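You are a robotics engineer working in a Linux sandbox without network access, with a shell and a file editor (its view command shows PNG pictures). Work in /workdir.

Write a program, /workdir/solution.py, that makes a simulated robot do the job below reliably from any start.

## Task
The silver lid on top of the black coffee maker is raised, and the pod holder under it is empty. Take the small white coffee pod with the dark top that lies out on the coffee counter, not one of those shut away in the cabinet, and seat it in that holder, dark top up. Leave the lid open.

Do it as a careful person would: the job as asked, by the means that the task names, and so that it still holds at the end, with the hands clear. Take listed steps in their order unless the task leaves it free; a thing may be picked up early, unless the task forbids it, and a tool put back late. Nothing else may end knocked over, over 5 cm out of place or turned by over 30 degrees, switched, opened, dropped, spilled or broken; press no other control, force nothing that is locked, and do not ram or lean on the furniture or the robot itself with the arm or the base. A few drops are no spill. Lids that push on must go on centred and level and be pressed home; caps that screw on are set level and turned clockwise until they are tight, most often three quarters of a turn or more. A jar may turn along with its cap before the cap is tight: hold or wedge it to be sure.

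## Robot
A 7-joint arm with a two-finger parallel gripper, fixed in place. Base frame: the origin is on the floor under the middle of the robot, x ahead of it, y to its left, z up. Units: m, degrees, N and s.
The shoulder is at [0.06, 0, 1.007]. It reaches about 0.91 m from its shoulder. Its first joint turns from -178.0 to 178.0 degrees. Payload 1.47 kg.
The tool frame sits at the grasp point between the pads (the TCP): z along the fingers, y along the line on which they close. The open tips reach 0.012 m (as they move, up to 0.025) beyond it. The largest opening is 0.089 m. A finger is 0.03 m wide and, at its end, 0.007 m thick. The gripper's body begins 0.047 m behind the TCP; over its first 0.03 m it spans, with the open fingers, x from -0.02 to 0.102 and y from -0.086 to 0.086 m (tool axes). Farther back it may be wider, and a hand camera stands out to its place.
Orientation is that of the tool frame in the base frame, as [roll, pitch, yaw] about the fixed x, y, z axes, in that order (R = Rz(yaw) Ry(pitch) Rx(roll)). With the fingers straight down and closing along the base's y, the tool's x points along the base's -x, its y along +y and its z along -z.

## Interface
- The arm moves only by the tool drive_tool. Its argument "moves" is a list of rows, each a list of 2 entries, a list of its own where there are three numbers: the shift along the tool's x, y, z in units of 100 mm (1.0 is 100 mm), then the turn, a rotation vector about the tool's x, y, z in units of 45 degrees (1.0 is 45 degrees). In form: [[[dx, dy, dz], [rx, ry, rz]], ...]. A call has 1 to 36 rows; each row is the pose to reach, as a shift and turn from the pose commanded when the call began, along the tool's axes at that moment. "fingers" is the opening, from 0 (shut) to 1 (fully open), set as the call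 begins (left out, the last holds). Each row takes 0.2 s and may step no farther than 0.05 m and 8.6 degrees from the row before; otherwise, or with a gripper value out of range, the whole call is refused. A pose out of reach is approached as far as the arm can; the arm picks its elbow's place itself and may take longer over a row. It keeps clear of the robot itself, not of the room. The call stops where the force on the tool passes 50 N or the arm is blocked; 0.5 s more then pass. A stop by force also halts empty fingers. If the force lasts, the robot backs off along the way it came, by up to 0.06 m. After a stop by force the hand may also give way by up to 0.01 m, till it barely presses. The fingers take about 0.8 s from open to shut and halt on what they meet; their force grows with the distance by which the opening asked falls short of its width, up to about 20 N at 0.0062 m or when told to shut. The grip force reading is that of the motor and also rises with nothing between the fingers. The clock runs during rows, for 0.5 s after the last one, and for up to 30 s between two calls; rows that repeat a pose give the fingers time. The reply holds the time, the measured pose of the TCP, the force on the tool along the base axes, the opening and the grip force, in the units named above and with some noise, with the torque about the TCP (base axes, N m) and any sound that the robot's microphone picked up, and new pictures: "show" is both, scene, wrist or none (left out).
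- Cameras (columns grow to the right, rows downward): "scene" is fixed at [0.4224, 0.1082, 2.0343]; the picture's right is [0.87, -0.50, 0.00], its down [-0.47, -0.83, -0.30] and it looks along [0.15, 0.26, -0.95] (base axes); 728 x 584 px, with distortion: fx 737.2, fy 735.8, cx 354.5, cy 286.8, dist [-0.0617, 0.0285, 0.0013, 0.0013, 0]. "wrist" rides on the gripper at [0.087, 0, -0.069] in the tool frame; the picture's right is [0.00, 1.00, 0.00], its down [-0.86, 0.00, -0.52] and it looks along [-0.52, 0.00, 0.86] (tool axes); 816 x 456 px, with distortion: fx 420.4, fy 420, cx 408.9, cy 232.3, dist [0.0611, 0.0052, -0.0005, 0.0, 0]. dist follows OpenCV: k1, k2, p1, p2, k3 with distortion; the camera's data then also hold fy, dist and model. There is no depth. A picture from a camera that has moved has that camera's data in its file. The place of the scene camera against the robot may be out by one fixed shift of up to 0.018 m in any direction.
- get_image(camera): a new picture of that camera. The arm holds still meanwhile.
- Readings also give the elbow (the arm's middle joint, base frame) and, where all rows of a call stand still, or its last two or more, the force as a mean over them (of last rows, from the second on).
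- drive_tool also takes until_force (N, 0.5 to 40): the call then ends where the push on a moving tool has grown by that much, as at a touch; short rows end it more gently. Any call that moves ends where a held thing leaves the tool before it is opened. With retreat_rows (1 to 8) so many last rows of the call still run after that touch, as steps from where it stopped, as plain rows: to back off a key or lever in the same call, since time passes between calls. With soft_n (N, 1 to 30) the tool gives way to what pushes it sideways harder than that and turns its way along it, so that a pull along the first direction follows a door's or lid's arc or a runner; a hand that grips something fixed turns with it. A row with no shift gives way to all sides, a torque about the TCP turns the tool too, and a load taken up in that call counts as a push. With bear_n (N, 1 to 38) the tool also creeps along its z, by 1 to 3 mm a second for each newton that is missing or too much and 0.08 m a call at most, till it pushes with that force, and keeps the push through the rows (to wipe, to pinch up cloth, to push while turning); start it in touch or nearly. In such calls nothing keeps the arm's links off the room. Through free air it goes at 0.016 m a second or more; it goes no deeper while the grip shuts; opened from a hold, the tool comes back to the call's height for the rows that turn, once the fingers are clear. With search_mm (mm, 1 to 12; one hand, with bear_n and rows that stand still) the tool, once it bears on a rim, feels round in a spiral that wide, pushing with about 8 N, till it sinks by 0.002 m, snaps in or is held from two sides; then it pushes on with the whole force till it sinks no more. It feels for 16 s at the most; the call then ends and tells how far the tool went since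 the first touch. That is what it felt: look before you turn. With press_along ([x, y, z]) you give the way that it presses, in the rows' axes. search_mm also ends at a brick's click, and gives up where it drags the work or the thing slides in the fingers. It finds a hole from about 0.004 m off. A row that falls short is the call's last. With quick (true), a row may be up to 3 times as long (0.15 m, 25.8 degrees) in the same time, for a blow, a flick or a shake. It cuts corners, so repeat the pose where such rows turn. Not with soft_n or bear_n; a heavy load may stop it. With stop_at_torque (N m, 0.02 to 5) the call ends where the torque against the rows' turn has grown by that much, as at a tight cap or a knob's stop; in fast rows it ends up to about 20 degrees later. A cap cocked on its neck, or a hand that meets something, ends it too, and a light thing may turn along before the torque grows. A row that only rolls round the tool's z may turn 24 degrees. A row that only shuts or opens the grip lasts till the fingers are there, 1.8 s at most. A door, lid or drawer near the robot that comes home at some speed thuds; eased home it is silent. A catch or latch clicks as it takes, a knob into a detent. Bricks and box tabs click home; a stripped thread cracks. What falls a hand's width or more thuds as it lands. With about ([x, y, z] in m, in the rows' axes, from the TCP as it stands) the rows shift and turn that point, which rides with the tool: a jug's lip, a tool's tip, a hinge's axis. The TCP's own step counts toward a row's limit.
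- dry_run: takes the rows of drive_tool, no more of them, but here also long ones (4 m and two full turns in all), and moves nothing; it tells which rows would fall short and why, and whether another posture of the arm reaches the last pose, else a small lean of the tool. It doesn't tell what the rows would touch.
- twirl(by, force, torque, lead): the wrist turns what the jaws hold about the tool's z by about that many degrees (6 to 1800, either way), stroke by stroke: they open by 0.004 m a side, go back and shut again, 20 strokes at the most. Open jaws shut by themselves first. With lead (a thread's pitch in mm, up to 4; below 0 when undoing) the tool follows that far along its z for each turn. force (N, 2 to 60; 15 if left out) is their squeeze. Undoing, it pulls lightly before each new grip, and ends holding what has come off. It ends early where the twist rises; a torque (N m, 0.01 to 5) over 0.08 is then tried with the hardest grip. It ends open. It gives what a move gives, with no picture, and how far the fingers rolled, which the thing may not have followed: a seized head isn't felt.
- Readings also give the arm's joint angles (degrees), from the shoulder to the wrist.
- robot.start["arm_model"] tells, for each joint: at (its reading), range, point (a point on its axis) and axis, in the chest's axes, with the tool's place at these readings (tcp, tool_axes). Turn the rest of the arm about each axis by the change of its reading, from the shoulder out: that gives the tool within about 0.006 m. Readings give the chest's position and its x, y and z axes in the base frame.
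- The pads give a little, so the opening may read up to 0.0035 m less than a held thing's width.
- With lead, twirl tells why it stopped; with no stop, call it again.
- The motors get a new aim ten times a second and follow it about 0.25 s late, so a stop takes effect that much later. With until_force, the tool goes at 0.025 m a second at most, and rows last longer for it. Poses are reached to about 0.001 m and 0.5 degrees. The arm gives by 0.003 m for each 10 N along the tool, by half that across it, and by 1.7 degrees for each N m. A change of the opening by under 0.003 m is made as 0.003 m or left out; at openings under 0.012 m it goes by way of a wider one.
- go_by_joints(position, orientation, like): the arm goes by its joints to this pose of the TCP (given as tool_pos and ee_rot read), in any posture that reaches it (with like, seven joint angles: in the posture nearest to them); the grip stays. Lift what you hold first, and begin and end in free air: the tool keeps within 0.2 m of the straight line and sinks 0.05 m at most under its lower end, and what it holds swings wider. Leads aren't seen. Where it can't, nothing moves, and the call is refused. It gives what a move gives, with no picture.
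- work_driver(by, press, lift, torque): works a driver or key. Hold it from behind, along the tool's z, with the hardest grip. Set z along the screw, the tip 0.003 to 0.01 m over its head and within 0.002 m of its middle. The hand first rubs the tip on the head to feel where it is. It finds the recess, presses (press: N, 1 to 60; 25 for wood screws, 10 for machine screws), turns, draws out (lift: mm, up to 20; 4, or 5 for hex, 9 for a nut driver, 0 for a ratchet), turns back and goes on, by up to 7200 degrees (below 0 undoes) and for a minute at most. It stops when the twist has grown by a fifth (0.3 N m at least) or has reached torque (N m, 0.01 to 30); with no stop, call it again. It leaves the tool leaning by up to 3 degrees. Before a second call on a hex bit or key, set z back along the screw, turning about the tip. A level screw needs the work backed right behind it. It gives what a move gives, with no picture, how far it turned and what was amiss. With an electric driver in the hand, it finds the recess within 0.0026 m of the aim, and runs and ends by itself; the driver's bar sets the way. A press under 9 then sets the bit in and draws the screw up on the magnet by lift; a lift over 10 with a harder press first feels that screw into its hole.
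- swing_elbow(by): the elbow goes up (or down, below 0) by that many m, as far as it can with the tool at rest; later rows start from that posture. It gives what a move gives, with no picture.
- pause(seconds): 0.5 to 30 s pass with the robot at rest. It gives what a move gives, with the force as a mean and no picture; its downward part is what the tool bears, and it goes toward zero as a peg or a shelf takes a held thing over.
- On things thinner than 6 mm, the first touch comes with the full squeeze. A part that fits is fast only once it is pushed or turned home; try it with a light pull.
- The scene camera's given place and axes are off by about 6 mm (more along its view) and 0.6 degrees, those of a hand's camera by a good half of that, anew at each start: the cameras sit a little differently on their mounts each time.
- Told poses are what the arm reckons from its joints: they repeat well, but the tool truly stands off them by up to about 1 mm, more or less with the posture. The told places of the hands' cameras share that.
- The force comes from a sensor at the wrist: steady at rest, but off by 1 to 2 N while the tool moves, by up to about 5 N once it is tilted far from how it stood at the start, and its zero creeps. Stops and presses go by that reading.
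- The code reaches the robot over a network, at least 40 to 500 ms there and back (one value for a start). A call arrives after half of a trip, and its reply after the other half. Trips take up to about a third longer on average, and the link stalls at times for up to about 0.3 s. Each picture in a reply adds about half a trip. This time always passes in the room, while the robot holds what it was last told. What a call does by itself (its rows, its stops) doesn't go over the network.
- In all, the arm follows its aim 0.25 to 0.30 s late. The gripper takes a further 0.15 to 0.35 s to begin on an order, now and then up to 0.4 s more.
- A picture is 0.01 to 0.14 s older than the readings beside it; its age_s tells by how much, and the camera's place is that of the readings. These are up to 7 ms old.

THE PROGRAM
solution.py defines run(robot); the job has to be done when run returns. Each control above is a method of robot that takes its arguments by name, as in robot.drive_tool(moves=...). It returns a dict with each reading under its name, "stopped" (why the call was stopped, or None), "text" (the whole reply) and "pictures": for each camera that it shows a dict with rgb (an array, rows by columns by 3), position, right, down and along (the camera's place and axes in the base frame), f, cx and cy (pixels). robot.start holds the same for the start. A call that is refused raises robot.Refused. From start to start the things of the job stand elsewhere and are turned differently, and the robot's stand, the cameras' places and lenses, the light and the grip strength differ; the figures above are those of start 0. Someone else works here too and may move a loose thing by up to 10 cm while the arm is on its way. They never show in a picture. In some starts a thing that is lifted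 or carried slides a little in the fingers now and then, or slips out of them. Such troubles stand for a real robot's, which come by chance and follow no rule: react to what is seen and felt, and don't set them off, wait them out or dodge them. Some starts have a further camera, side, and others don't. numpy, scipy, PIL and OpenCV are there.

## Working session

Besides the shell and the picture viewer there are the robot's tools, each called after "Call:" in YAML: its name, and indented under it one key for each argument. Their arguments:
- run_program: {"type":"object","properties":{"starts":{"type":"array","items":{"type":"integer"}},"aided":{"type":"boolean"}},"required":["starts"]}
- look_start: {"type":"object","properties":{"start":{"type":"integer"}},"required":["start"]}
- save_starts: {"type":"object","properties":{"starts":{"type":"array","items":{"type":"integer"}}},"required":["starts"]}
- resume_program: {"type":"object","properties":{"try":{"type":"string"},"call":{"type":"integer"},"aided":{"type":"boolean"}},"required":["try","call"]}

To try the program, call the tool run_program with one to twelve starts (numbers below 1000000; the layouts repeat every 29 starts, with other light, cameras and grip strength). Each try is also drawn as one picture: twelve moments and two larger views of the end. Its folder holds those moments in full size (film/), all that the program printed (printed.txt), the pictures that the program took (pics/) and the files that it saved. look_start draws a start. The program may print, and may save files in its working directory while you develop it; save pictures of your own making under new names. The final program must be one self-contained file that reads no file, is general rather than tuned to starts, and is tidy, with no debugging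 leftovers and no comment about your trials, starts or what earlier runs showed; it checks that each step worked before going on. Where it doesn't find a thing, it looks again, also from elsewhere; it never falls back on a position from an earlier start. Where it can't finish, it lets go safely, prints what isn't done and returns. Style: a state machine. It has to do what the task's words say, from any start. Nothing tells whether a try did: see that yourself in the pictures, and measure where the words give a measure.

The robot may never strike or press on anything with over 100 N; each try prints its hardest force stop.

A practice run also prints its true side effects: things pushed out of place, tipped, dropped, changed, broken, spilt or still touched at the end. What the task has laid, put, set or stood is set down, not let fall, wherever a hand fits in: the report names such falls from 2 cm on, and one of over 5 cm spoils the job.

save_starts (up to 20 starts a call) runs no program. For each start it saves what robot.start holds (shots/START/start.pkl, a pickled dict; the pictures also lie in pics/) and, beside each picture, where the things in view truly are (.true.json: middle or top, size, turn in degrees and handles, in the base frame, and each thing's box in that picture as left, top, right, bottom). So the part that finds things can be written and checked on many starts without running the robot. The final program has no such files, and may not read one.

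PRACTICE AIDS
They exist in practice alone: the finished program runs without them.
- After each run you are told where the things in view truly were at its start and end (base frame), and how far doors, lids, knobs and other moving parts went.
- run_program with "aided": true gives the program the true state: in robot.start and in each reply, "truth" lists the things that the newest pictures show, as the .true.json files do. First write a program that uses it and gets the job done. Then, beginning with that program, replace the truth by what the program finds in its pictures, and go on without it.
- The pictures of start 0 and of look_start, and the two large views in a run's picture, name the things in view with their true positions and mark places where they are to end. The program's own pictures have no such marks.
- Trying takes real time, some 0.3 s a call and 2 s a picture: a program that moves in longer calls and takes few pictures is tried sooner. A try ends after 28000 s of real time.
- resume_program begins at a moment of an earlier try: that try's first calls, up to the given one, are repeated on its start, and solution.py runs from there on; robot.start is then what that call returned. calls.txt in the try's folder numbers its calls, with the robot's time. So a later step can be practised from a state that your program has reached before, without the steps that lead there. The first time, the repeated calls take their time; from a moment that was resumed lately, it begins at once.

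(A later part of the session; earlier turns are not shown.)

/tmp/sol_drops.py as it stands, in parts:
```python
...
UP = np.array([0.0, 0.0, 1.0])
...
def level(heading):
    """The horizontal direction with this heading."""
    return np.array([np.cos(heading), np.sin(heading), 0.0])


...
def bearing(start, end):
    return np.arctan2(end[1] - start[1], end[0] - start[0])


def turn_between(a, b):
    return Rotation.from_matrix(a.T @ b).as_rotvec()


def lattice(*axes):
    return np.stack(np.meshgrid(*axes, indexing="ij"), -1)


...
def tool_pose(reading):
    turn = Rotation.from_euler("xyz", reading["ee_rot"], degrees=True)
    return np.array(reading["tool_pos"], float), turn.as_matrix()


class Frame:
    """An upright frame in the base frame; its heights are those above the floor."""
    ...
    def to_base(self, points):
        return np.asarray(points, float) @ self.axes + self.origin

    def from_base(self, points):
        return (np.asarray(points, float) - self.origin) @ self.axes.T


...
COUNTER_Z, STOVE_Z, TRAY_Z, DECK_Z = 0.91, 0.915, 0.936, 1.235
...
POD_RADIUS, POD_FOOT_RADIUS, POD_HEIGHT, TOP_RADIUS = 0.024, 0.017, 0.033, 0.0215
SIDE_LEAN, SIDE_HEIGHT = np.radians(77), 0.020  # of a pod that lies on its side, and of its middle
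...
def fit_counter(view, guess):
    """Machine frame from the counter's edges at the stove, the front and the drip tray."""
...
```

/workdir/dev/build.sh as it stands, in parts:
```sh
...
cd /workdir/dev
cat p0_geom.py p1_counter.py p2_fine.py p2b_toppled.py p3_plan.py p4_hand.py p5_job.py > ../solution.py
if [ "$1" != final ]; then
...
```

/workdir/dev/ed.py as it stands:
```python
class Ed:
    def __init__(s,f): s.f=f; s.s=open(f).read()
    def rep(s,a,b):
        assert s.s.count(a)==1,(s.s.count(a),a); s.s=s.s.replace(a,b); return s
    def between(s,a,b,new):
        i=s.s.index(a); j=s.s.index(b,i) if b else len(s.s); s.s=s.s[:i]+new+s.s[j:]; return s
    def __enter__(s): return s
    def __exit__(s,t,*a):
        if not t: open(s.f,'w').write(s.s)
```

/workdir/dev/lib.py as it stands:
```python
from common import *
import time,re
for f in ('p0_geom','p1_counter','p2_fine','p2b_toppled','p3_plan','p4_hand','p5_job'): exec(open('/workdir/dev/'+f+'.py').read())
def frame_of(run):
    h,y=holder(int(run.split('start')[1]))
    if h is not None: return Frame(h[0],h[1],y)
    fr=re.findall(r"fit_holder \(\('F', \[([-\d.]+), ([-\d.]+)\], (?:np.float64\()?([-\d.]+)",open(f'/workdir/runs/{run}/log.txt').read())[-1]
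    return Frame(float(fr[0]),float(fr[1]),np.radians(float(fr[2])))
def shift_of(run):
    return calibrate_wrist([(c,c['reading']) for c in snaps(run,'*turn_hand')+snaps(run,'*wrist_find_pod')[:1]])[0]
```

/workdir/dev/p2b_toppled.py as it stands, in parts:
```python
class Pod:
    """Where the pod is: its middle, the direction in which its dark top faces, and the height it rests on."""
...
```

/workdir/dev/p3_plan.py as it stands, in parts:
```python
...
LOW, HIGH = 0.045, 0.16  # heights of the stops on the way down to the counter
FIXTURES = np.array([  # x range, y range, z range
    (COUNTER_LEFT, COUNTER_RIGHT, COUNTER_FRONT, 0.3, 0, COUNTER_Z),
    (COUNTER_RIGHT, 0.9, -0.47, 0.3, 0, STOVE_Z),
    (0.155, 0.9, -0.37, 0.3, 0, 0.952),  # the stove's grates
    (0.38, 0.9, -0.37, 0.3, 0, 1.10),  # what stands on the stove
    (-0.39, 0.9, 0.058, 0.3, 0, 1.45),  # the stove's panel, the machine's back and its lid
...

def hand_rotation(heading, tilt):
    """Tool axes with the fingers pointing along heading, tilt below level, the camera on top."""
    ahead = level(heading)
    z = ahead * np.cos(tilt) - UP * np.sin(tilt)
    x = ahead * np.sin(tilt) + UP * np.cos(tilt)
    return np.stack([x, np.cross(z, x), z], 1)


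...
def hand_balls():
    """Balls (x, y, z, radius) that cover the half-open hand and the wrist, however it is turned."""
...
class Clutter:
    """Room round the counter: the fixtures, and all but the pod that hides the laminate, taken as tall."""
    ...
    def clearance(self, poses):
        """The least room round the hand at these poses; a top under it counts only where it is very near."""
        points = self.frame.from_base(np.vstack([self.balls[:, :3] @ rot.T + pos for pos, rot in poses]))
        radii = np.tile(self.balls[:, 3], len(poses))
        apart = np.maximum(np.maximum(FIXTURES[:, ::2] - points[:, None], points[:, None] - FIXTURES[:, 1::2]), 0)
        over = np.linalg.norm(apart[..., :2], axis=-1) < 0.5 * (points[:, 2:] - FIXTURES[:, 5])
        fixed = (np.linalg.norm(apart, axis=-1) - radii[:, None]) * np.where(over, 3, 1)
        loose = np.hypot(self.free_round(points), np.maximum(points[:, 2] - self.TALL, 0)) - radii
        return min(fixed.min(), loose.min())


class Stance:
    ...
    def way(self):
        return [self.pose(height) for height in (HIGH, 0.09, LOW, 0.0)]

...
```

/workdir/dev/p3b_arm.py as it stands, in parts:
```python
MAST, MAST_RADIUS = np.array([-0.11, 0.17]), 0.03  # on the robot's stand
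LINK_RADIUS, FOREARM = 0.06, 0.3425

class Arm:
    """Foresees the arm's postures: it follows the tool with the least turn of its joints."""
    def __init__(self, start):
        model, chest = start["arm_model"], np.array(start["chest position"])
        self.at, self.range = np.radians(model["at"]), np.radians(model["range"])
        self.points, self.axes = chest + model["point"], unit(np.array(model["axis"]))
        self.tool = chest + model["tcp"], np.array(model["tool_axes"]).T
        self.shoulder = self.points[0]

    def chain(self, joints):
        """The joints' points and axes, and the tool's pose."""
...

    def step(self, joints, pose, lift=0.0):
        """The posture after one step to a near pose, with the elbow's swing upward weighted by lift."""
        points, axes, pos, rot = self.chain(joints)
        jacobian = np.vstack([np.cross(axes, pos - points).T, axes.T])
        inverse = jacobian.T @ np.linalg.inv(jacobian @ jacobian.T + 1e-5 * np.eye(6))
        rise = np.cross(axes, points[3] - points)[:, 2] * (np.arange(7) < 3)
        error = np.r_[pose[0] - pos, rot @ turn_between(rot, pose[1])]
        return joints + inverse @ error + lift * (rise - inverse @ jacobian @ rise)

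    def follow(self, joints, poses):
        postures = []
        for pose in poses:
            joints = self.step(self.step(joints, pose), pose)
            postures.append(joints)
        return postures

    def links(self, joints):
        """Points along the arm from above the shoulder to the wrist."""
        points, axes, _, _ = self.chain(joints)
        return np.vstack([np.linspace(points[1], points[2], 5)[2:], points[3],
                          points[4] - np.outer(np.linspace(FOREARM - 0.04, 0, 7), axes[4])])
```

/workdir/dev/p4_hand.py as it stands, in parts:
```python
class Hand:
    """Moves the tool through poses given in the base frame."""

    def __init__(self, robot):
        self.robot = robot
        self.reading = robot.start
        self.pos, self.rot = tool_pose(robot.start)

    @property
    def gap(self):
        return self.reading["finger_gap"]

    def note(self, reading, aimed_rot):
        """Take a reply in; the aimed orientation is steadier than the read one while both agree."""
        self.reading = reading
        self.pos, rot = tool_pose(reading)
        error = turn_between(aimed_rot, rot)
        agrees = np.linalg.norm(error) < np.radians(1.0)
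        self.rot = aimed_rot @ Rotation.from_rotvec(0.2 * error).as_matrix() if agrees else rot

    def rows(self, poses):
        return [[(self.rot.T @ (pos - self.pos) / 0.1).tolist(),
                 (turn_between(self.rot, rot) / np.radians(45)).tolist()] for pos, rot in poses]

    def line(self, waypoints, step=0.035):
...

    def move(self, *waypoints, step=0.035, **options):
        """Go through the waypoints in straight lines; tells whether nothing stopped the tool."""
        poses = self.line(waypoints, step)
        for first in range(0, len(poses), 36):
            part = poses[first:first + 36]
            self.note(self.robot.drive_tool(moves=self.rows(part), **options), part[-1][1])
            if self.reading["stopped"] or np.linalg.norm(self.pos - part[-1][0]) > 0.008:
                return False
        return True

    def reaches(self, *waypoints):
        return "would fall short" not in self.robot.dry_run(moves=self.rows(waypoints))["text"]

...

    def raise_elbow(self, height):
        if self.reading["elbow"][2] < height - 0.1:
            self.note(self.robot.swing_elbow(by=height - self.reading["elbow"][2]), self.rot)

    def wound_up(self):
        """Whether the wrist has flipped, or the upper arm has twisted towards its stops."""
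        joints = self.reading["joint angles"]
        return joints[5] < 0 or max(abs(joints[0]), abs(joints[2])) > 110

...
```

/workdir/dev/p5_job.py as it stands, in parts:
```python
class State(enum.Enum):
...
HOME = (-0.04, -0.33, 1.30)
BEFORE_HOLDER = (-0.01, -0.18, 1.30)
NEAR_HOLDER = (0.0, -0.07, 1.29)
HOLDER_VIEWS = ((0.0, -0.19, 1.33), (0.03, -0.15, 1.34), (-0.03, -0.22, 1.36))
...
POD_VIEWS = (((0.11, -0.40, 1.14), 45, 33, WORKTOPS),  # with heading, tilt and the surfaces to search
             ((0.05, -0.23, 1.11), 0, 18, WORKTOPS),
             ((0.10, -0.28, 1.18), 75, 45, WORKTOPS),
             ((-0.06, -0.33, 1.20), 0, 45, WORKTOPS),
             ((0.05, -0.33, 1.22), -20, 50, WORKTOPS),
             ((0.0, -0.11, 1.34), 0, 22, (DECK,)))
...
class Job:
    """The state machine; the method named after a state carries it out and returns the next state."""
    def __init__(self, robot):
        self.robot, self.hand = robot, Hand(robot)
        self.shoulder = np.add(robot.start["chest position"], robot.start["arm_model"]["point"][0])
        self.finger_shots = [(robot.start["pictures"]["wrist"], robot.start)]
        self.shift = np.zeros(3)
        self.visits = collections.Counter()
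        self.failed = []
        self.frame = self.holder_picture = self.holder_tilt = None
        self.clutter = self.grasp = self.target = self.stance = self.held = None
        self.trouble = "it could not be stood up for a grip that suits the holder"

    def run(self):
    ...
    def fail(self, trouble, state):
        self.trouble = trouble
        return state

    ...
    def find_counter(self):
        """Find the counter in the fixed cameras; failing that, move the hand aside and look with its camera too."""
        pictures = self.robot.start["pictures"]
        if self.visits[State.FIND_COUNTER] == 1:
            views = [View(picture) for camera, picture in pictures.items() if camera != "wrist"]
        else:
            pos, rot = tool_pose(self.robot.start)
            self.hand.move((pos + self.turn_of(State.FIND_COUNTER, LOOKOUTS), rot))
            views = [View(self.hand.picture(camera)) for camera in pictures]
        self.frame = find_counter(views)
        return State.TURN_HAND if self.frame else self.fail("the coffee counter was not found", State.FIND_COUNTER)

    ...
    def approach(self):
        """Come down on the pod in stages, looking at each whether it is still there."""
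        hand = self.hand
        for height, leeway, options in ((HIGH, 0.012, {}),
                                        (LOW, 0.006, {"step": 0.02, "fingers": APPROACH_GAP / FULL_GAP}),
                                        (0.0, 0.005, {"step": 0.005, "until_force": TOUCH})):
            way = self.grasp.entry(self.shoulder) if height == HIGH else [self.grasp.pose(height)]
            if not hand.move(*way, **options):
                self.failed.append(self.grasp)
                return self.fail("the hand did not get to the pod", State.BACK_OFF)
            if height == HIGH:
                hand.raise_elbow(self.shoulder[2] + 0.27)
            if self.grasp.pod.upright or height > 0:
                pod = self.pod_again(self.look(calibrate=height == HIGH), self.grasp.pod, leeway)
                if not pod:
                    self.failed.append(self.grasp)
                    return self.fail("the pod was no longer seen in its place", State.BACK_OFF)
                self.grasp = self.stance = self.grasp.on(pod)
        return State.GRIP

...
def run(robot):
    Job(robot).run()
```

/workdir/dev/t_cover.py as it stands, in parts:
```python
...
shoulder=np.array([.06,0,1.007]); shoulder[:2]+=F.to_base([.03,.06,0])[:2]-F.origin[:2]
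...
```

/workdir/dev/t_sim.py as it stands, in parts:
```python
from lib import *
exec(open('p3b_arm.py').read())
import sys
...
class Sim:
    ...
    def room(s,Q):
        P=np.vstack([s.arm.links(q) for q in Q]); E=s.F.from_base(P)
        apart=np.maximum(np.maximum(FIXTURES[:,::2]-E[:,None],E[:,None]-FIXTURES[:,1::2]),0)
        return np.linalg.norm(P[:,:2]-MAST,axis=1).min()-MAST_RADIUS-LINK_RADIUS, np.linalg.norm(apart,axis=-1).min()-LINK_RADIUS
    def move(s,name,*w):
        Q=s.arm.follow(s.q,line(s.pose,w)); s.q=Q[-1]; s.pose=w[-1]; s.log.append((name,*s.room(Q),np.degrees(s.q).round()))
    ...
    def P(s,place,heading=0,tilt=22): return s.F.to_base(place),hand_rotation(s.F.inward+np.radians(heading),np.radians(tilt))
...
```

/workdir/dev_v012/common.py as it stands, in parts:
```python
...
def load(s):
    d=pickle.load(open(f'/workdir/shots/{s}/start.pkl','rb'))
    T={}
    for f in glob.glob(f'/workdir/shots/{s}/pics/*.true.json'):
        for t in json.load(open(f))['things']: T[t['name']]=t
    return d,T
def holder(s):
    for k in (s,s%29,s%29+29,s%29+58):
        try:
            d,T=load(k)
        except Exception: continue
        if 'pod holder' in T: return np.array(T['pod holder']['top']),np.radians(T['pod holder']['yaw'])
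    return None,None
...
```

```bash
cd /workdir/dev && cat > t_turn.py <<'E'
from t_sim import *
import copy
SS=[Sim(s) for s in range(29)]
print([(round(float(np.linalg.norm((S.F.to_base(HOME)-S.arm.shoulder)[:2])),2),round(np.degrees(bearing(S.arm.shoulder,S.F.to_base(HOME)))),int(S.d['joint angles'][0])) for S in SS])
print('initial',np.round(np.min([S.room([S.q]) for S in SS],0),3))
def trial(S,y,z,lag,tilt,hz):
    S=copy.copy(S); S.log=[]; sh=S.arm.shoulder; pos,rot=S.pose
    near=S.F.to_base((HOME[0],y,z)); outward,heading=bearing(sh,near),np.arctan2(rot[1,0],rot[0,0])
    roll=(outward-heading)%(2*np.pi)-2*np.pi*(S.q[6]<0)
    S.move('roll',*[(pos+min(k*lag,1)*(near-pos),hand_rotation(heading+k*roll,np.pi/2)) for k in np.linspace(0,1,7)[1:]])
    err=np.linalg.norm(S.arm.chain(S.q)[2]-near); q4=np.degrees(S.q[3])
    S.move('home',(S.F.to_base((HOME[0],y,hz)),hand_rotation(outward,np.radians(tilt))))
    S.move('hv',S.P(HOLDER_VIEWS[0]))
    return [l[1] for l in S.log]+[min(l[2] for l in S.log),q4/1000,-err]
for y,z,lag,tilt in itertools.product((-.33,-.28),(1.2,1.26),(1,2,6),(50,60)):
    R=np.array([trial(S,y,z,lag,tilt,1.3) for S in SS]); print(y,z,lag,tilt,np.round(R.min(0)*1000),R[:,:3].min(1).argmin())
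E
python3 t_turn.py
```

```text
[(0.37, 26, -80), (0.51, 73, 52), (0.43, 22, -79), (0.41, 28, 58), (0.5, 78, 54), (0.48, 24, -80), (0.4, 35, 49), (0.46, 30, -88), (0.49, 84, 58), (0.39, 19, 58), (0.46, 30, -79), (0.41, 28, -87), (0.46, 30, -88), (0.37, 26, 59), (0.43, 22, -80), (0.46, 30, -88), (0.41, 28, 43), (0.35, 33, 75), (0.45, 29, 58), (0.43, 22, 63), (0.37, 26, -88), (0.37, 26, -88), (0.41, 24, 43), (0.48, 24, 58), (0.39, 19, 52), (0.5, 78, 56), (0.43, 22, 62), (0.37, 26, -89), (0.41, 28, -87)]
initial [ 0.048 -0.003]
-0.33 1.2 1 50 [-23. -25. -15.  -4.  57.  -0.] 27
-0.33 1.2 1 60 [-23.  -7. -32. -45.  57.  -0.] 7
-0.33 1.2 2 50 [-17. -41. -34.  -7.  58.  -0.] 15
-0.33 1.2 2 60 [-17. -16. -14.  -7.  58.  -0.] 0
-0.33 1.2 6 50 [ -9. -45. -35. -17.  58.  -0.] 27
-0.33 1.2 6 60 [ -9. -21. -20. -17.  58.  -0.] 27
-0.33 1.26 1 50 [-11. -34. -28.  -2. -20. -68.] 28
-0.33 1.26 1 60 [-11. -18. -16.  -2. -20. -68.] 28
-0.33 1.26 2 50 [  2. -49. -39.  -2.   7. -29.] 27
-0.33 1.26 2 60 [  2. -23. -21.  -2.   7. -29.] 27
-0.33 1.26 6 50 [-42. -54. -44.  -2.   3. -35.] 27
-0.33 1.26 6 60 [-42. -31. -29.  -2.   3. -35.] 1
-0.28 1.2 1 50 [-15. -19. -11.  -4.   5. -14.] 27
-0.28 1.2 1 60 [-15.   3.   4.  -4.   5. -14.] 0
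-0.28 1.2 2 50 [ -2. -29. -22.  -6.  29.  -6.] 20
-0.28 1.2 2 60 [ -2. -36. -16.  -6.  29.  -6.] 7
-0.28 1.2 6 50 [ 24. -39. -33. -11.  19.  -6.] 20
-0.28 1.2 6 60 [ 24. -22. -22. -11.  19.  -6.] 20
-0.28 1.26 1 50 [  -35.   -73.   -29.    -5.   -61. -1044.] 1
-0.28 1.26 1 60 [  -35.   -76.   -19.    -3.   -61. -1044.] 1
-0.28 1.26 2 50 [  -72.   -63.   -63.   -60. -5226. -1333.] 5
-0.28 1.26 2 60 [  -72.   -64.   -67.   -60. -5226. -1333.] 5
-0.28 1.26 6 50 [  -77.   -85.   -39.   -49. -2865.  -771.] 4
-0.28 1.26 6 60 [  -77.   -58.   -51.   -60. -2865.  -771.] 23
```

```bash
cd /workdir/dev && cat t_cover.py && python3 - <<'E'
from ed import Ed
with Ed('p3b_arm.py') as e:
    e.rep("LINK_RADIUS, FOREARM = 0.06, 0.3425","LINK_RADIUS, FOREARM, AMPLE_ROOM = 0.06, 0.3425, 0.04")
    e.rep("        self.shoulder = self.points[0]\n","        self.shoulder, self.frame = self.points[0], None\n")
    e.between("    def step(",None,'''    def step(self, joints, pose, lift=0.0):
        """The posture after one step to a near pose; with lift the elbow also swings upward."""
        points, axes, pos, rot = self.chain(joints)
        jacobian = np.vstack([np.cross(axes, pos - points).T, axes.T])
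        inverse = jacobian.T @ np.linalg.inv(jacobian @ jacobian.T + 1e-5 * np.eye(6))
        rise = np.cross(axes, points[3] - points)[:, 2] * (np.arange(7) < 3)
        swing = rise - inverse @ jacobian @ rise
        error = np.r_[pose[0] - pos, rot @ turn_between(rot, pose[1])]
        return joints + inverse @ error + lift * swing / (np.linalg.norm(swing) + 0.005)

    def follow(self, joints, poses, lift=0.0):
        postures = []
        for pose in poses:
            joints = self.step(self.step(joints, pose, lift), pose)
            postures.append(joints)
        return postures

    def swing_up(self, joints):
        return self.follow(joints, [self.chain(joints)[2:]] * 18, lift=0.2)

    def links(self, joints):
        """Points along the upper arm and the forearm."""
        points, axes, _, _ = self.chain(joints)
        return np.vstack([np.linspace(points[1], points[2], 5)[2:], points[3],
                          points[4] - np.outer(np.linspace(FOREARM - 0.04, 0.1, 5), axes[4])])

    def room(self, postures):
        """For each posture, how far the links keep off the mast and the furniture."""
        points = np.array([self.links(joints) for joints in postures])
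        room = np.linalg.norm(points[..., :2] - MAST, axis=-1) - MAST_RADIUS
        if self.frame:
            room = np.minimum(room, np.linalg.norm(off_fixtures(self.frame.from_base(points)), axis=-1).min(-1))
        return room.min(-1) - LINK_RADIUS

    def plan(self, joints, poses):
        """After how many of the poses the elbow had best swing up, if at all, and the least room on that way."""
        plain = [joints] + self.follow(joints, poses)
        rooms = self.room(plain)
        ways = [(None, rooms)]
        if rooms.min() < AMPLE_ROOM:
            for count in range(0, len(poses), 1 + len(poses) // 10):
                swing = self.swing_up(plain[count])
                onward = swing[::3] + self.follow(swing[-1], poses[count:])
                ways.append((count, np.r_[rooms[:count + 1], self.room(onward)]))
        count, rooms = min(ways, key=lambda way: np.sum(np.maximum(AMPLE_ROOM - way[1], 0) ** 4))
        return count, rooms.min()
''')
with Ed('p3_plan.py') as e:
    e.rep('''def hand_rotation(''','''def off_fixtures(points):
    """How far machine-frame points lie outside each fixture, along each axis."""
    points = points[..., None, :]
    return np.maximum(np.maximum(FIXTURES[:, ::2] - points, points - FIXTURES[:, 1::2]), 0)


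def hand_rotation(''')
    e.rep("apart = np.maximum(np.maximum(FIXTURES[:, ::2] - points[:, None], points[:, None] - FIXTURES[:, 1::2]), 0)","apart = off_fixtures(points)")
with Ed('p4_hand.py') as e:
    e.rep("        self.robot = robot\n","        self.robot, self.arm = robot, Arm(robot.start)\n")
    e.rep('''    def note(self''','''    @property
    def joints(self):
        return np.radians(self.reading["joint angles"])

    def note(self''')
    e.between("    def move(","    def reaches",'''    def drive(self, poses, **options):
        for first in range(0, len(poses), 36):
            part = poses[first:first + 36]
            self.note(self.robot.drive_tool(moves=self.rows(part), **options), part[-1][1])
            if self.reading["stopped"] or np.linalg.norm(self.pos - part[-1][0]) > 0.008:
                return False
        return True

    def move(self, *waypoints, step=0.035, **options):
        """Go through the waypoints in straight lines with the elbow kept clear; tells whether the tool got there."""
        poses = self.line(waypoints, step)
        count, _ = self.arm.plan(self.joints, poses)
        if count is not None:
            if not self.drive(poses[:count], **options):
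                return False
            self.note(self.robot.swing_elbow(by=0.4), self.rot)
        return self.drive(poses[count:], **options)

    def arm_has_room(self, *waypoints):
        return self.arm.plan(self.joints, self.line(waypoints, 0.05))[1] > 0.012

''')
    e.between("    def raise_elbow","    def wound_up","")
with Ed('p5_job.py') as e:
    e.rep('''            if height == HIGH:
                hand.raise_elbow(self.shoulder[2] + 0.27)
''','')
    e.rep('''np.add(robot.start["chest position"], robot.start["arm_model"]["point"][0])''','self.hand.arm.shoulder')
for f in ('build.sh','lib.py'):
    with Ed(f) as e:
        if f=='build.sh': e.rep('p3_plan.py','p3_plan.py p3b_arm.py')
        else: e.rep("'p3_plan',","'p3_plan','p3b_arm',")
E
cat > fake.py <<'E'
"""Kinematics-only stand-in: real planner, true perception."""
import lib
from lib import *
G=lib.__dict__
class Refused(Exception): pass
class Fake:
    Refused=Refused
    def __init__(s,start):
        s.start,s.T=load(start); s.arm=Arm(s.start); s.q=np.radians(s.start['joint angles']); s.gap=.0888; s.force=0
        h,y=holder(start)
        s.F=Frame(h[0],h[1],y) if h is not None else Frame(*np.array([np.array(s.T['toothpick jar']['centre'])-Frame(0,0,-np.pi/4).to_base([-.173,-.309,0])])[0,:2],-np.pi/4)
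        s.arm.frame=s.F; s.log=[]; s.state=''; s.held=None; s.short=0
        s.pod=Pod(np.array(s.T['coffee pod']['centre']),UP,COUNTER_Z)
    def reading(s,stopped=None):
        P,A,pos,rot=s.arm.chain(s.q)
        return {'tool_pos':pos.tolist(),'ee_rot':Rotation.from_matrix(rot).as_euler('xyz',degrees=True).tolist(),'joint angles':np.degrees(s.q).tolist(),'finger_gap':s.gap,'grasp_force':s.force,'stopped':stopped,'elbow':P[3].tolist(),'text':''}
    def path(s,moves):
        _,_,pos,rot=s.arm.chain(s.q); W=[(pos+rot@np.array(a)*.1,rot@Rotation.from_rotvec(np.array(b)*np.pi/4).as_matrix()) for a,b in moves]
        h=Hand.__new__(Hand); h.pos,h.rot=pos,rot; poses=h.line(W); Q=s.arm.follow(s.q,poses)
        for k,(q,p) in enumerate(zip(Q,poses)):
            if np.any(q<s.arm.range[:,0]) or np.any(q>s.arm.range[:,1]) or q[3]<np.radians(22) or np.linalg.norm(s.arm.chain(q)[2]-p[0])>.004: return Q[:k],False
        return Q,True
    def dry_run(s,moves): return {'text':'' if s.path(moves)[1] else 'would fall short'}
    def go(s,Q,tag=''):
        if len(Q): s.q=Q[-1]; s.log.append((s.arm.room(Q).min(),s.state+tag,np.degrees(s.q).round().astype(int).tolist()))
    def drive_tool(s,moves,fingers=None,**k):
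        _,_,pos,rot=s.arm.chain(s.q)
        if fingers is not None:
            s.gap=fingers*.089; s.force=0
            if s.gap<.046: s.gap+=.004; s.force=18; s.held=rot.T@(s.pod.centre-pos),rot.T@s.pod.axis
            elif s.held:
                c,a=pos+rot@s.held[0],rot@s.held[1]; s.held=None; lean=np.degrees(np.arccos(a[2])); hd=np.arctan2(a[1],a[0])
                if c[2]>1.1: s.pod=Pod(c,UP,DECK_Z)
                else: s.pod=make_pod(c,0 if lean<35 else 180 if lean>140 else 77,hd)
        Q,ok=s.path(moves); s.go(Q)
        if not ok: s.short+=1; s.log.append((1,s.state+' SHORT',np.degrees(s.q).round().astype(int).tolist()))
        return s.reading(None if ok else 'short')
    def swing_elbow(s,by): s.go(s.arm.swing_up(s.q),' swing'); return s.reading()
    def go_by_joints(s,position,orientation,like):
        pose=tool_pose({'tool_pos':position,'ee_rot':orientation}); q=np.radians(like); h=Hand.__new__(Hand); h.pos,h.rot=s.arm.chain(q)[2:]
        q=s.arm.follow(q,h.line([pose]))[-1]; s.go(list(np.linspace(s.q,q,20)),' joints'); return s.reading()
    def get_image(s,camera): return {'pictures':s.start['pictures']}
def make_pod(c,lean,hd,ground=COUNTER_Z):
    l=np.radians(lean); return Pod(np.array([c[0],c[1],ground+(SIDE_HEIGHT if lean==77 else POD_HEIGHT/2)]),np.sin(l)*level(hd)+np.cos(l)*UP,ground)
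def clutter_for(R,pod):
    C=Clutter.__new__(Clutter); C.frame,C.balls=R.F,hand_balls(); C.corner=np.array([-.57,-.57])
    g=lattice(np.arange(300)*.003-.57,np.arange(250)*.003-.57); taken=np.zeros(g.shape[:2],bool)
    for x,y,r in ((-.173,-.309,.022),(-.19,-.30,.022),(-.31,-.29,.075),(-.28,-.16,.075),(-.24,-.22,.03)): taken|=np.linalg.norm(g-[x,y],axis=-1)<r
    C.distance=ndimage.distance_transform_edt(~taken)*.003; return C
def simulate(R):
    job=Job(R); real=G['Clutter']; seq=[]
    G['find_counter']=lambda v:R.F; G['fit_counter']=lambda v,f:(R.F,1); G['fit_holder']=lambda v,f,s:(R.F,1)
    G['Clutter']=lambda views,frame,pod:clutter_for(R,pod); G['print']=lambda *a:None
    job.look=lambda calibrate=False:None; job.pod_on=lambda v,s:R.pod; job.pod_again=lambda v,p,l:R.pod
    job.pod_in_hand=lambda:(R.held[0]+R.held[1]*POD_HEIGHT/2,R.held[1]); job.top_near=lambda v,p,r:(p,UP)
    for st in State:
        if st is not State.DONE:
            def g(f=getattr(job,st.name.lower()),n=st.name.lower()): R.state=n; seq.append(n); return f()
            setattr(job,st.name.lower(),g)
    job.run(); G['Clutter']=real
    return 'give_up' not in seq,seq,job
if __name__=='__main__':
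    for s in range(29):
        R=Fake(s); t=time.process_time(); first=R.arm.room([R.q])[0]; ok,seq,job=simulate(R); m=min(R.log)
        print(s,ok,seq.count('set_down'),'first %.0f'%(first*1000),'min %.0f'%(m[0]*1000),m[1],'later %.0f'%(1000*min(l[0] for l in R.log if l[1][:4]!='turn')),[l[1] for l in R.log if ' ' in l[1]],'%.1fs'%(time.process_time()-t))
E
python3 - <<'E'
from ed import Ed
with Ed('/workdir/dev/p5_job.py') as e:
    e.rep("        self.frame = find_counter(views)\n","        self.frame = self.hand.arm.frame = find_counter(views)\n")
E
python3 fake.py
```

```text
from lib import *
import sys
from multiprocessing import Pool
run='013_start5'; F=frame_of(run); sh=shift_of(run); views=[View(c,sh) for c in snaps(run,'*find_pod')[1:6]]
shoulder=np.array([.06,0,1.007]); shoulder[:2]+=F.to_base([.03,.06,0])[:2]-F.origin[:2]
def one(a):
    x,y,kind=a; g=TRAY_Z if y>TRAY_FRONT and x<.07 else STOVE_Z if x>.078 else COUNTER_Z
    if kind=='up': pod=Pod(F.to_base([x,y,g+.0165]),UP,g)
    elif kind=='down': pod=Pod(F.to_base([x,y,g+.0165]),-UP,g)
    else: pod=Pod(F.to_base([x,y,g+.02]),np.sin(SIDE_LEAN)*level(F.inward+np.radians(kind))+np.cos(SIDE_LEAN)*UP,g)
    C=Clutter(views,F,pod)
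    if kind=='up' and rated_grasps(pod,np.radians([31,25,19,16]),C,shoulder): return 'D'
    r=rank_regrasps(pod,C,shoulder)
    if not r: return '.'
    g,t=r[0]
    return ('o' if g.square else 'a') if g.tilt==t.tilt else 'T'
xs=[-.12,-.08,-.04,0,.04,.10,.125]; ys=[.03,0,-.04,-.10,-.14,-.2,-.26,-.32,-.37]; kinds=['up','down',0,90,180,-60]
t=time.time(); one((0,-.25,0)); print(time.time()-t)
with Pool(8) as p: R=np.array(p.map(one,[(x,y,k) for y in ys for k in kinds for x in xs])).reshape(len(ys),len(kinds),-1)
print('      ',*['%-8s'%k for k in kinds])
for y,r in zip(ys,R): print('%6.2f'%y,*['%-8s'%''.join(q) for q in r])
0 True 0 first 6 min -18 turn_hand swing later 114 ['turn_hand swing', 'verify SHORT', 'verify SHORT'] 0.4s
1 True 0 first 174 min 73 turn_hand later 74 [] 0.2s
2 True 2 first -3 min -18 turn_hand swing later 81 ['turn_hand swing', 'find_holder SHORT', 'find_pod SHORT', 'carry swing', 'carry SHORT', 'put_back SHORT', 'put_back SHORT', 'back_off SHORT', 'back_off SHORT', 'find_pod SHORT', 'find_pod SHORT', 'find_pod joints'] 1.4s
3 True 0 first 189 min 138 turn_hand later 141 [] 0.2s
4 True 0 first 176 min 51 verify later 51 [] 0.2s
5 True 0 first 45 min -16 turn_hand swing later 130 ['turn_hand swing'] 0.4s
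6 True 0 first 171 min 112 turn_hand later 119 [] 0.2s
7 True 0 first 54 min -22 turn_hand swing later 133 ['turn_hand swing'] 0.4s
8 True 0 first 181 min 45 turn_hand later 51 ['verify swing'] 0.3s
9 True 0 first 190 min 121 insert later 121 [] 0.2s
10 True 0 first 48 min -22 turn_hand swing later 105 ['turn_hand swing', 'verify SHORT'] 0.4s
11 True 0 first 18 min -21 turn_hand swing later 124 ['turn_hand swing'] 0.4s
12 True 0 first 59 min -20 turn_hand swing later 120 ['turn_hand swing'] 0.4s
13 True 0 first 188 min 138 turn_hand later 142 [] 0.2s
14 True 0 first 5 min -16 turn_hand swing later 94 ['turn_hand swing', 'find_holder SHORT'] 0.4s
15 True 0 first 55 min -21 turn_hand swing later 132 ['turn_hand swing'] 0.4s
16 True 0 first 163 min 102 turn_hand later 109 [] 0.2s
17 True 0 first 182 min 120 insert later 120 [] 0.2s
18 True 0 first 188 min 138 turn_hand later 141 [] 0.2s
19 True 0 first 188 min 86 approach later 86 [] 0.2s
20 True 0 first 5 min -21 turn_hand swing later 161 ['turn_hand swing'] 0.3s
21 True 0 first 2 min -23 turn_hand swing later 91 ['turn_hand swing'] 0.4s
22 True 0 first 163 min 102 turn_hand later 109 [] 0.2s
23 True 0 first 188 min 136 insert later 136 [] 0.2s
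24 True 0 first 177 min 124 insert later 124 [] 0.2s
25 True 0 first 178 min 43 verify later 43 [] 0.2s
26 True 0 first 187 min 129 insert later 129 [] 0.2s
27 True 0 first 9 min -19 turn_hand swing later 80 ['turn_hand swing', 'verify swing', 'verify SHORT'] 0.4s
28 True 0 first 19 min -20 turn_hand swing later 132 ['turn_hand swing'] 0.4s/workdir/dev/fake.py:32: RuntimeWarning: invalid value encountered in arccos
  c,a=pos+rot@s.held[0],rot@s.held[1]; s.held=None; lean=np.degrees(np.arccos(a[2])); hd=np.arctan2(a[1],a[0])
```

```bash
cd /workdir/dev && sed -i 's/np.arccos(a\[2\])/np.arccos(np.clip(a[2],-1,1))/' fake.py && cat > t_open.py <<'E'
from fake import *
import sys
def make(y,z,tilt,hy,hz):
    def turn_hand(self):
        hand=self.hand; near=self.frame.to_base((-.04,y,z)); home=self.frame.to_base((-.04,hy,hz))
        outward, heading = bearing(self.shoulder, home), np.arctan2(hand.rot[1, 0], hand.rot[0, 0])
        roll = (outward - heading) % (2 * np.pi) - 2 * np.pi * (hand.reading["joint angles"][6] < 0)
        path = [(near, hand_rotation(heading + share * roll, np.pi / 2)) for share in np.linspace(0, 1, 4)]
        if not hand.move(*path, (home, hand_rotation(outward, np.radians(tilt)))): return State.GIVE_UP
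        return State.FIND_HOLDER
    return turn_hand
def one(a):
    Job.turn_hand=make(*a); out=[]
    for s in range(29):
        R=Fake(s); first=R.arm.room([R.q])[0]; ok,seq,job=simulate(R); m=min(R.log)[0]
        out.append((m if m<first-.003 else 1,ok,R.short,sum('swing' in l[1] for l in R.log),max(max(abs(l[2][0]),abs(l[2][2])) for l in R.log)))
    out=np.array(out); return a,np.sort(out[:,0]*1000).round()[:4],out[:,1].sum(),(out[:,2]>0).sum(),out[:,3].sum(),np.sort(out[:,4])[-3:]
from multiprocessing import Pool
with Pool(8) as p:
    for r in p.map(one,list(itertools.product((-.33,-.28,-.25),(1.14,1.19),(50,60),(-.33,),(1.3,1.24)))): print(*r)
E
nproc; OMP_NUM_THREADS=1 OPENBLAS_NUM_THREADS=1 python3 t_open.py; python3 - <<'E'
from fake import *
for s in (0,2):
    R=Fake(s); simulate(R)
    for l in R.log[:17]: print(s,round(l[0]*1000),*l[1:])
E
```

```text
2
(-0.33, 1.14, 50, -0.33, 1.3) [-25. -23. -23. -22.] 12.0 18 13.0 [144. 145. 160.]
(-0.33, 1.14, 50, -0.33, 1.24) [-25. -23. -23. -22.] 12.0 16 13.0 [144. 159. 166.]
(-0.33, 1.14, 60, -0.33, 1.3) [-25. -23. -23. -22.] 13.0 17 13.0 [145. 146. 163.]
(-0.33, 1.14, 60, -0.33, 1.24) [-25. -23. -23. -22.] 13.0 18 14.0 [146. 161. 179.]
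(-0.33, 1.19, 50, -0.33, 1.3) [-23. -22. -21. -20.] 13.0 16 14.0 [155. 164. 170.]
(-0.33, 1.19, 50, -0.33, 1.24) [-23. -22. -21. -20.] 13.0 17 13.0 [163. 168. 173.]
(-0.33, 1.19, 60, -0.33, 1.3) [-23. -22. -21. -20.] 12.0 18 13.0 [144. 157. 166.]
(-0.33, 1.19, 60, -0.33, 1.24) [-23. -22. -21. -20.] 12.0 18 13.0 [145. 156. 165.]
(-0.28, 1.14, 50, -0.33, 1.3) [-25. -23. -23. -22.] 14.0 18 14.0 [167. 169. 170.]
(-0.28, 1.14, 50, -0.33, 1.24) [-25. -23. -23. -22.] 11.0 20 14.0 [157. 166. 169.]
(-0.28, 1.14, 60, -0.33, 1.3) [-25. -23. -23. -22.] 13.0 19 13.0 [167. 169. 202.]
(-0.28, 1.14, 60, -0.33, 1.24) [-25. -23. -23. -22.] 13.0 20 15.0 [158. 169. 169.]
(-0.28, 1.19, 50, -0.33, 1.3) [-23. -22. -21. -20.] 11.0 22 10.0 [166. 169. 184.]
(-0.28, 1.19, 50, -0.33, 1.24) [-23. -22. -21. -20.] 10.0 21 11.0 [170. 174. 194.]
(-0.28, 1.19, 60, -0.33, 1.3) [-23. -22. -21. -20.] 12.0 20 12.0 [167. 168. 170.]
(-0.28, 1.19, 60, -0.33, 1.24) [-23. -22. -21. -20.] 11.0 20 10.0 [167. 169. 174.]
(-0.25, 1.14, 50, -0.33, 1.3) [-23. -22. -21. -20.] 12.0 20 10.0 [165. 166. 168.]
(-0.25, 1.14, 50, -0.33, 1.24) [-23. -22. -21. -20.] 14.0 20 11.0 [167. 167. 195.]
(-0.25, 1.14, 60, -0.33, 1.3) [-23. -22. -21. -20.] 11.0 20 10.0 [166. 169. 169.]
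(-0.25, 1.14, 60, -0.33, 1.24) [-23. -22. -21. -20.] 11.0 20 10.0 [166. 168. 169.]
(-0.25, 1.19, 50, -0.33, 1.3) [-23. -22. -21. -20.] 6.0 24 9.0 [153. 154. 168.]
(-0.25, 1.19, 50, -0.33, 1.24) [-23. -22. -21. -20.] 5.0 24 10.0 [153. 153. 168.]
(-0.25, 1.19, 60, -0.33, 1.3) [-23. -22. -21. -20.] 7.0 23 10.0 [155. 165. 168.]
(-0.25, 1.19, 60, -0.33, 1.24) [-23. -22. -21. -20.] 8.0 23 10.0 [155. 168. 169.]
0 9 turn_hand [-70, -43, 32, 96, 24, 119, 118]
0 -18 turn_hand swing [1, -29, 0, 99, 0, 111, 152]
0 89 turn_hand [42, -35, -8, 103, -9, 83, 7]
0 162 turn_hand [41, -42, -7, 113, -11, 69, 8]
0 166 find_holder [65, -33, -32, 118, 1, 24, -19]
0 173 find_holder [91, -12, -57, 105, 21, 16, -33]
0 180 find_holder [66, -32, -32, 123, 1, 18, -19]
0 201 find_pod [78, -69, -64, 114, -6, 81, -68]
0 245 approach [84, -64, -65, 124, -6, 63, -64]
0 190 approach [87, -65, -78, 136, -12, 48, -70]
0 155 approach [90, -65, -84, 139, -14, 41, -73]
0 155 grip [90, -65, -84, 139, -14, 41, -73]
0 155 grip [90, -65, -84, 139, -14, 41, -73]
0 164 grip [87, -65, -78, 136, -12, 48, -70]
0 161 carry [72, -30, -36, 111, -9, 38, -10]
0 114 insert [77, 19, -62, 76, 49, 47, -39]
0 116 insert [77, 19, -62, 76, 49, 47, -39]
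2 2 turn_hand [-70, -43, 32, 96, 25, 120, 119]
2 -18 turn_hand swing [3, -29, 0, 98, 0, 111, 155]
2 92 turn_hand [42, -27, -12, 98, -9, 80, 7]
2 156 turn_hand [41, -31, -12, 107, -12, 64, 8]
2 159 find_holder [72, -21, -44, 106, 18, 25, -35]
2 107 find_holder [82, 17, -70, 85, 71, 38, -62]
2 121 find_holder [94, 8, -76, 92, 62, 32, -60]
2 1000 find_holder SHORT [94, 8, -76, 92, 62, 32, -60]
2 1000 find_pod SHORT [94, 8, -76, 92, 62, 32, -60]
2 140 approach [130, -33, -107, 89, 24, 92, -101]
2 216 approach [131, -34, -110, 105, 23, 76, -110]
2 185 approach [133, -37, -112, 110, 22, 70, -112]
2 185 grip [133, -37, -112, 110, 22, 70, -112]
2 185 grip [133, -37, -112, 110, 22, 70, -112]
2 193 grip [131, -34, -110, 105, 23, 76, -110]
2 179 carry swing [184, -17, -177, 103, 48, 91, -127]
2 1000 carry SHORT [184, -17, -177, 103, 48, 91, -127]
```

```bash
cd /workdir/dev && cat > t_open.py <<'E'
from fake import *
import sys
def make(r,h,lag,side,tilt=50):
    def turn_hand(self):
        hand=self.hand; home=self.frame.to_base(HOME)
        outward, heading = bearing(self.shoulder, home), np.arctan2(hand.rot[1, 0], hand.rot[0, 0])
        roll = (outward - heading) % (2 * np.pi) - 2 * np.pi * (hand.reading["joint angles"][6] < 0)
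        near = self.shoulder + r * level(outward*side) + h * UP
        path = [(hand.pos + min(share*lag,1) * (near - hand.pos), hand_rotation(heading + share * roll, np.pi / 2)) for share in np.linspace(0, 1, 7)[1:]]
        if not hand.move(*path, (home, hand_rotation(outward, np.radians(tilt)))): return State.GIVE_UP
        return State.FIND_HOLDER
    return turn_hand
def one(a):
    Job.turn_hand=make(*a); out=[]
    for s in (0,1,2,3,4,5,7,8,10,11,14,17,21,27):
        R=Fake(s); first=R.arm.room([R.q])[0]; ok,seq,job=simulate(R); m=min(R.log)[0]
        out.append((m if m<first-.003 else 1,ok,R.short,sum('swing' in l[1] for l in R.log),max(max(abs(l[2][0]),abs(l[2][2])) for l in R.log)))
    out=np.array(out); return a,np.sort(out[:,0]*1000).round()[:4],out[:,1].sum(),(out[:,2]>0).sum(),out[:,3].sum(),np.sort(out[:,4])[-3:]
if __name__=='__main__':
  from multiprocessing import Pool
  with Pool(2) as p:
    for r in p.map(one,[(r,h,lag,side) for r,h in ((.28,.34),(.33,.31),(.38,.28)) for lag in (2,6) for side in (.3,1)]): print(*r)
E
OMP_NUM_THREADS=1 OPENBLAS_NUM_THREADS=1 python3 t_open.py
```

```text
(0.28, 0.34, 2, 0.3) [14. 18. 29. 61.] 14.0 2 9.0 [ 95. 122. 123.]
(0.28, 0.34, 2, 1) [-17. -13. -12. -11.] 14.0 0 9.0 [122. 122. 126.]
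(0.28, 0.34, 6, 0.3) [38. 41. 46. 66.] 14.0 0 9.0 [122. 122. 132.]
(0.28, 0.34, 6, 1) [26. 32. 44. 59.] 14.0 3 11.0 [148. 178. 184.]
(0.33, 0.31, 2, 0.3) [19. 23. 36. 69.] 14.0 1 9.0 [ 99. 120. 122.]
(0.33, 0.31, 2, 1) [-15. -11.   5.  10.] 13.0 2 9.0 [ 98. 132. 147.]
(0.33, 0.31, 6, 0.3) [42. 62. 74. 84.] 13.0 2 10.0 [ 99. 144. 188.]
(0.33, 0.31, 6, 1) [31. 36. 45. 68.] 14.0 2 9.0 [ 98. 105. 156.]
(0.38, 0.28, 2, 0.3) [25. 28. 43. 58.] 14.0 2 10.0 [ 81.  96. 194.]
(0.38, 0.28, 2, 1) [-13.   5.  15.  22.] 14.0 2 11.0 [ 99. 122. 153.]
(0.38, 0.28, 6, 0.3) [42. 82. 84. 90.] 14.0 2 10.0 [ 94. 154. 190.]
(0.38, 0.28, 6, 1) [36. 41. 41. 64.] 14.0 1 13.0 [105. 153. 191.]
```

```bash
cd /workdir/dev && python3 - <<'E'
from ed import Ed
with Ed('p5_job.py') as e:
    e.between('''        """Roll the hand round so''','''        frame, quality = fit_counter(self.look''','''        """Stretch up, which draws the elbow in, and roll the hand so that its camera is on top at the machine."""
        hand, home = self.hand, self.frame.to_base(HOME)
        outward, heading = bearing(self.shoulder, home), np.arctan2(hand.rot[1, 0], hand.rot[0, 0])
        roll = (outward - heading) % (2 * np.pi) - 2 * np.pi * (hand.joints[6] < 0)
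        high = self.shoulder + 0.33 * level(outward / 3) + 0.31 * UP
        path = [(high, hand_rotation(heading + share * roll, np.pi / 2)) for share in np.linspace(0, 1, 4)]
        if not hand.move(*path, (home, hand_rotation(outward, np.radians(50))), fingers=1.0):
            return self.fail("the hand could not be turned to the machine", State.GIVE_UP)
''')
E
export OMP_NUM_THREADS=1 OPENBLAS_NUM_THREADS=1; python3 - <<'E'
from fake import *
for s in range(29):
    R=Fake(s); first=R.arm.room([R.q])[0]; ok,seq,job=simulate(R); m=min(R.log)
    print(s,ok,'first %.0f'%(first*1000),'min %.0f'%(m[0]*1000),m[1],'later %.0f'%(1000*min(l[0] for l in R.log if l[1][:4]!='turn')),[(l[1],l[2]) for l in R.log if ' ' in l[1] and 'turn' not in l[1]],[l[2] for l in R.log if l[1]=='turn_hand'][-1],max(max(abs(l[2][0]),abs(l[2][2])) for l in R.log))
E
```

```text
0 True first 6 min 19 turn_hand later 67 [] [1, -43, 12, 113, 18, 70, -14] 92
1 True first 174 min 108 turn_hand later 113 [] [58, -16, 12, 95, 6, 60, -4] 77
2 True first -3 min 8 turn_hand later 84 [] [0, -31, 13, 107, 13, 64, -10] 93
3 False first 189 min 152 turn_hand later 163 [('find_holder SHORT', [100, -6, -68, 99, 30, 19, -38])] [50, -34, -12, 109, -14, 66, 10] 100
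4 True first 176 min 71 verify later 71 [] [59, -19, 14, 97, 8, 61, -5] 72
5 True first 45 min 51 turn_hand later 81 [] [1, -23, 16, 101, 12, 62, -8] 92
6 True first 171 min 133 verify later 133 [] [43, -35, -4, 110, -5, 65, 4] 82
7 True first 54 min 60 verify later 60 [] [1, -27, 19, 102, 16, 63, -11] 100
8 True first 181 min 77 turn_hand later 82 [] [63, -20, 15, 98, 9, 61, -6] 82
9 True first 190 min 77 insert later 77 [('insert SHORT', [103, -6, -77, 90, 20, 39, -32]), ('insert SHORT', [103, -7, -77, 90, 19, 39, -32]), ('verify SHORT', [96, 1, -74, 93, 49, 29, -53])] [46, -40, -14, 111, -19, 69, 14] 111Traceback (most recent call last):
  File "<stdin>", line 4, in <module>
ValueError: min() iterable argument is empty
```

```bash
cd /workdir/dev && cat p0_geom.py p1_counter.py p2_fine.py p2b_toppled.py p3_plan.py p3b_arm.py p4_hand.py p5_job.py > ../solution.py && cat >> ../solution.py <<'E'


def run(robot):
    job = Job(robot); hand = job.hand; job.visits[State.FIND_COUNTER] = 1; job.find_counter()
    d = lambda q: np.degrees(q).round().astype(int).tolist()
    def swing(name):
        q = hand.joints; p = hand.arm.swing_up(q)[-1]; t = hand.reading['time_s']; pos = hand.pos
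        hand.note(robot.swing_elbow(by=0.4), hand.rot)
        print(name, d(q), '->', d(hand.joints), 'model', d(p), 'dz %.3f' % (hand.arm.chain(p)[0][3][2] - hand.arm.chain(hand.joints)[0][3][2]), '%.1fs' % (hand.reading['time_s'] - t), np.round(hand.pos - pos, 4), hand.reading['stopped'], 'leant' in hand.reading['text'])
    job.turn_hand(); print('home', d(hand.joints))
    hand.drive(hand.line([job.pose(HOLDER_VIEWS[0])])); swing('hv')
    hand.drive(hand.line([job.pose(NEAR_HOLDER)])); swing('near')
    hand.drive(hand.line([job.pose(BEFORE_HOLDER), job.pose(POD_VIEWS[0][0], *np.radians([45, 33]))])); swing('pv')
    hand.drive(hand.line([job.pose((0, -.33, 1.1), *np.radians([0, 30]))])); swing('high')
    hand.drive(hand.line([job.pose((0, -.3, 1.1), *np.radians([0, 88]))])); swing('steep')
E
```

```text
(no output)
```

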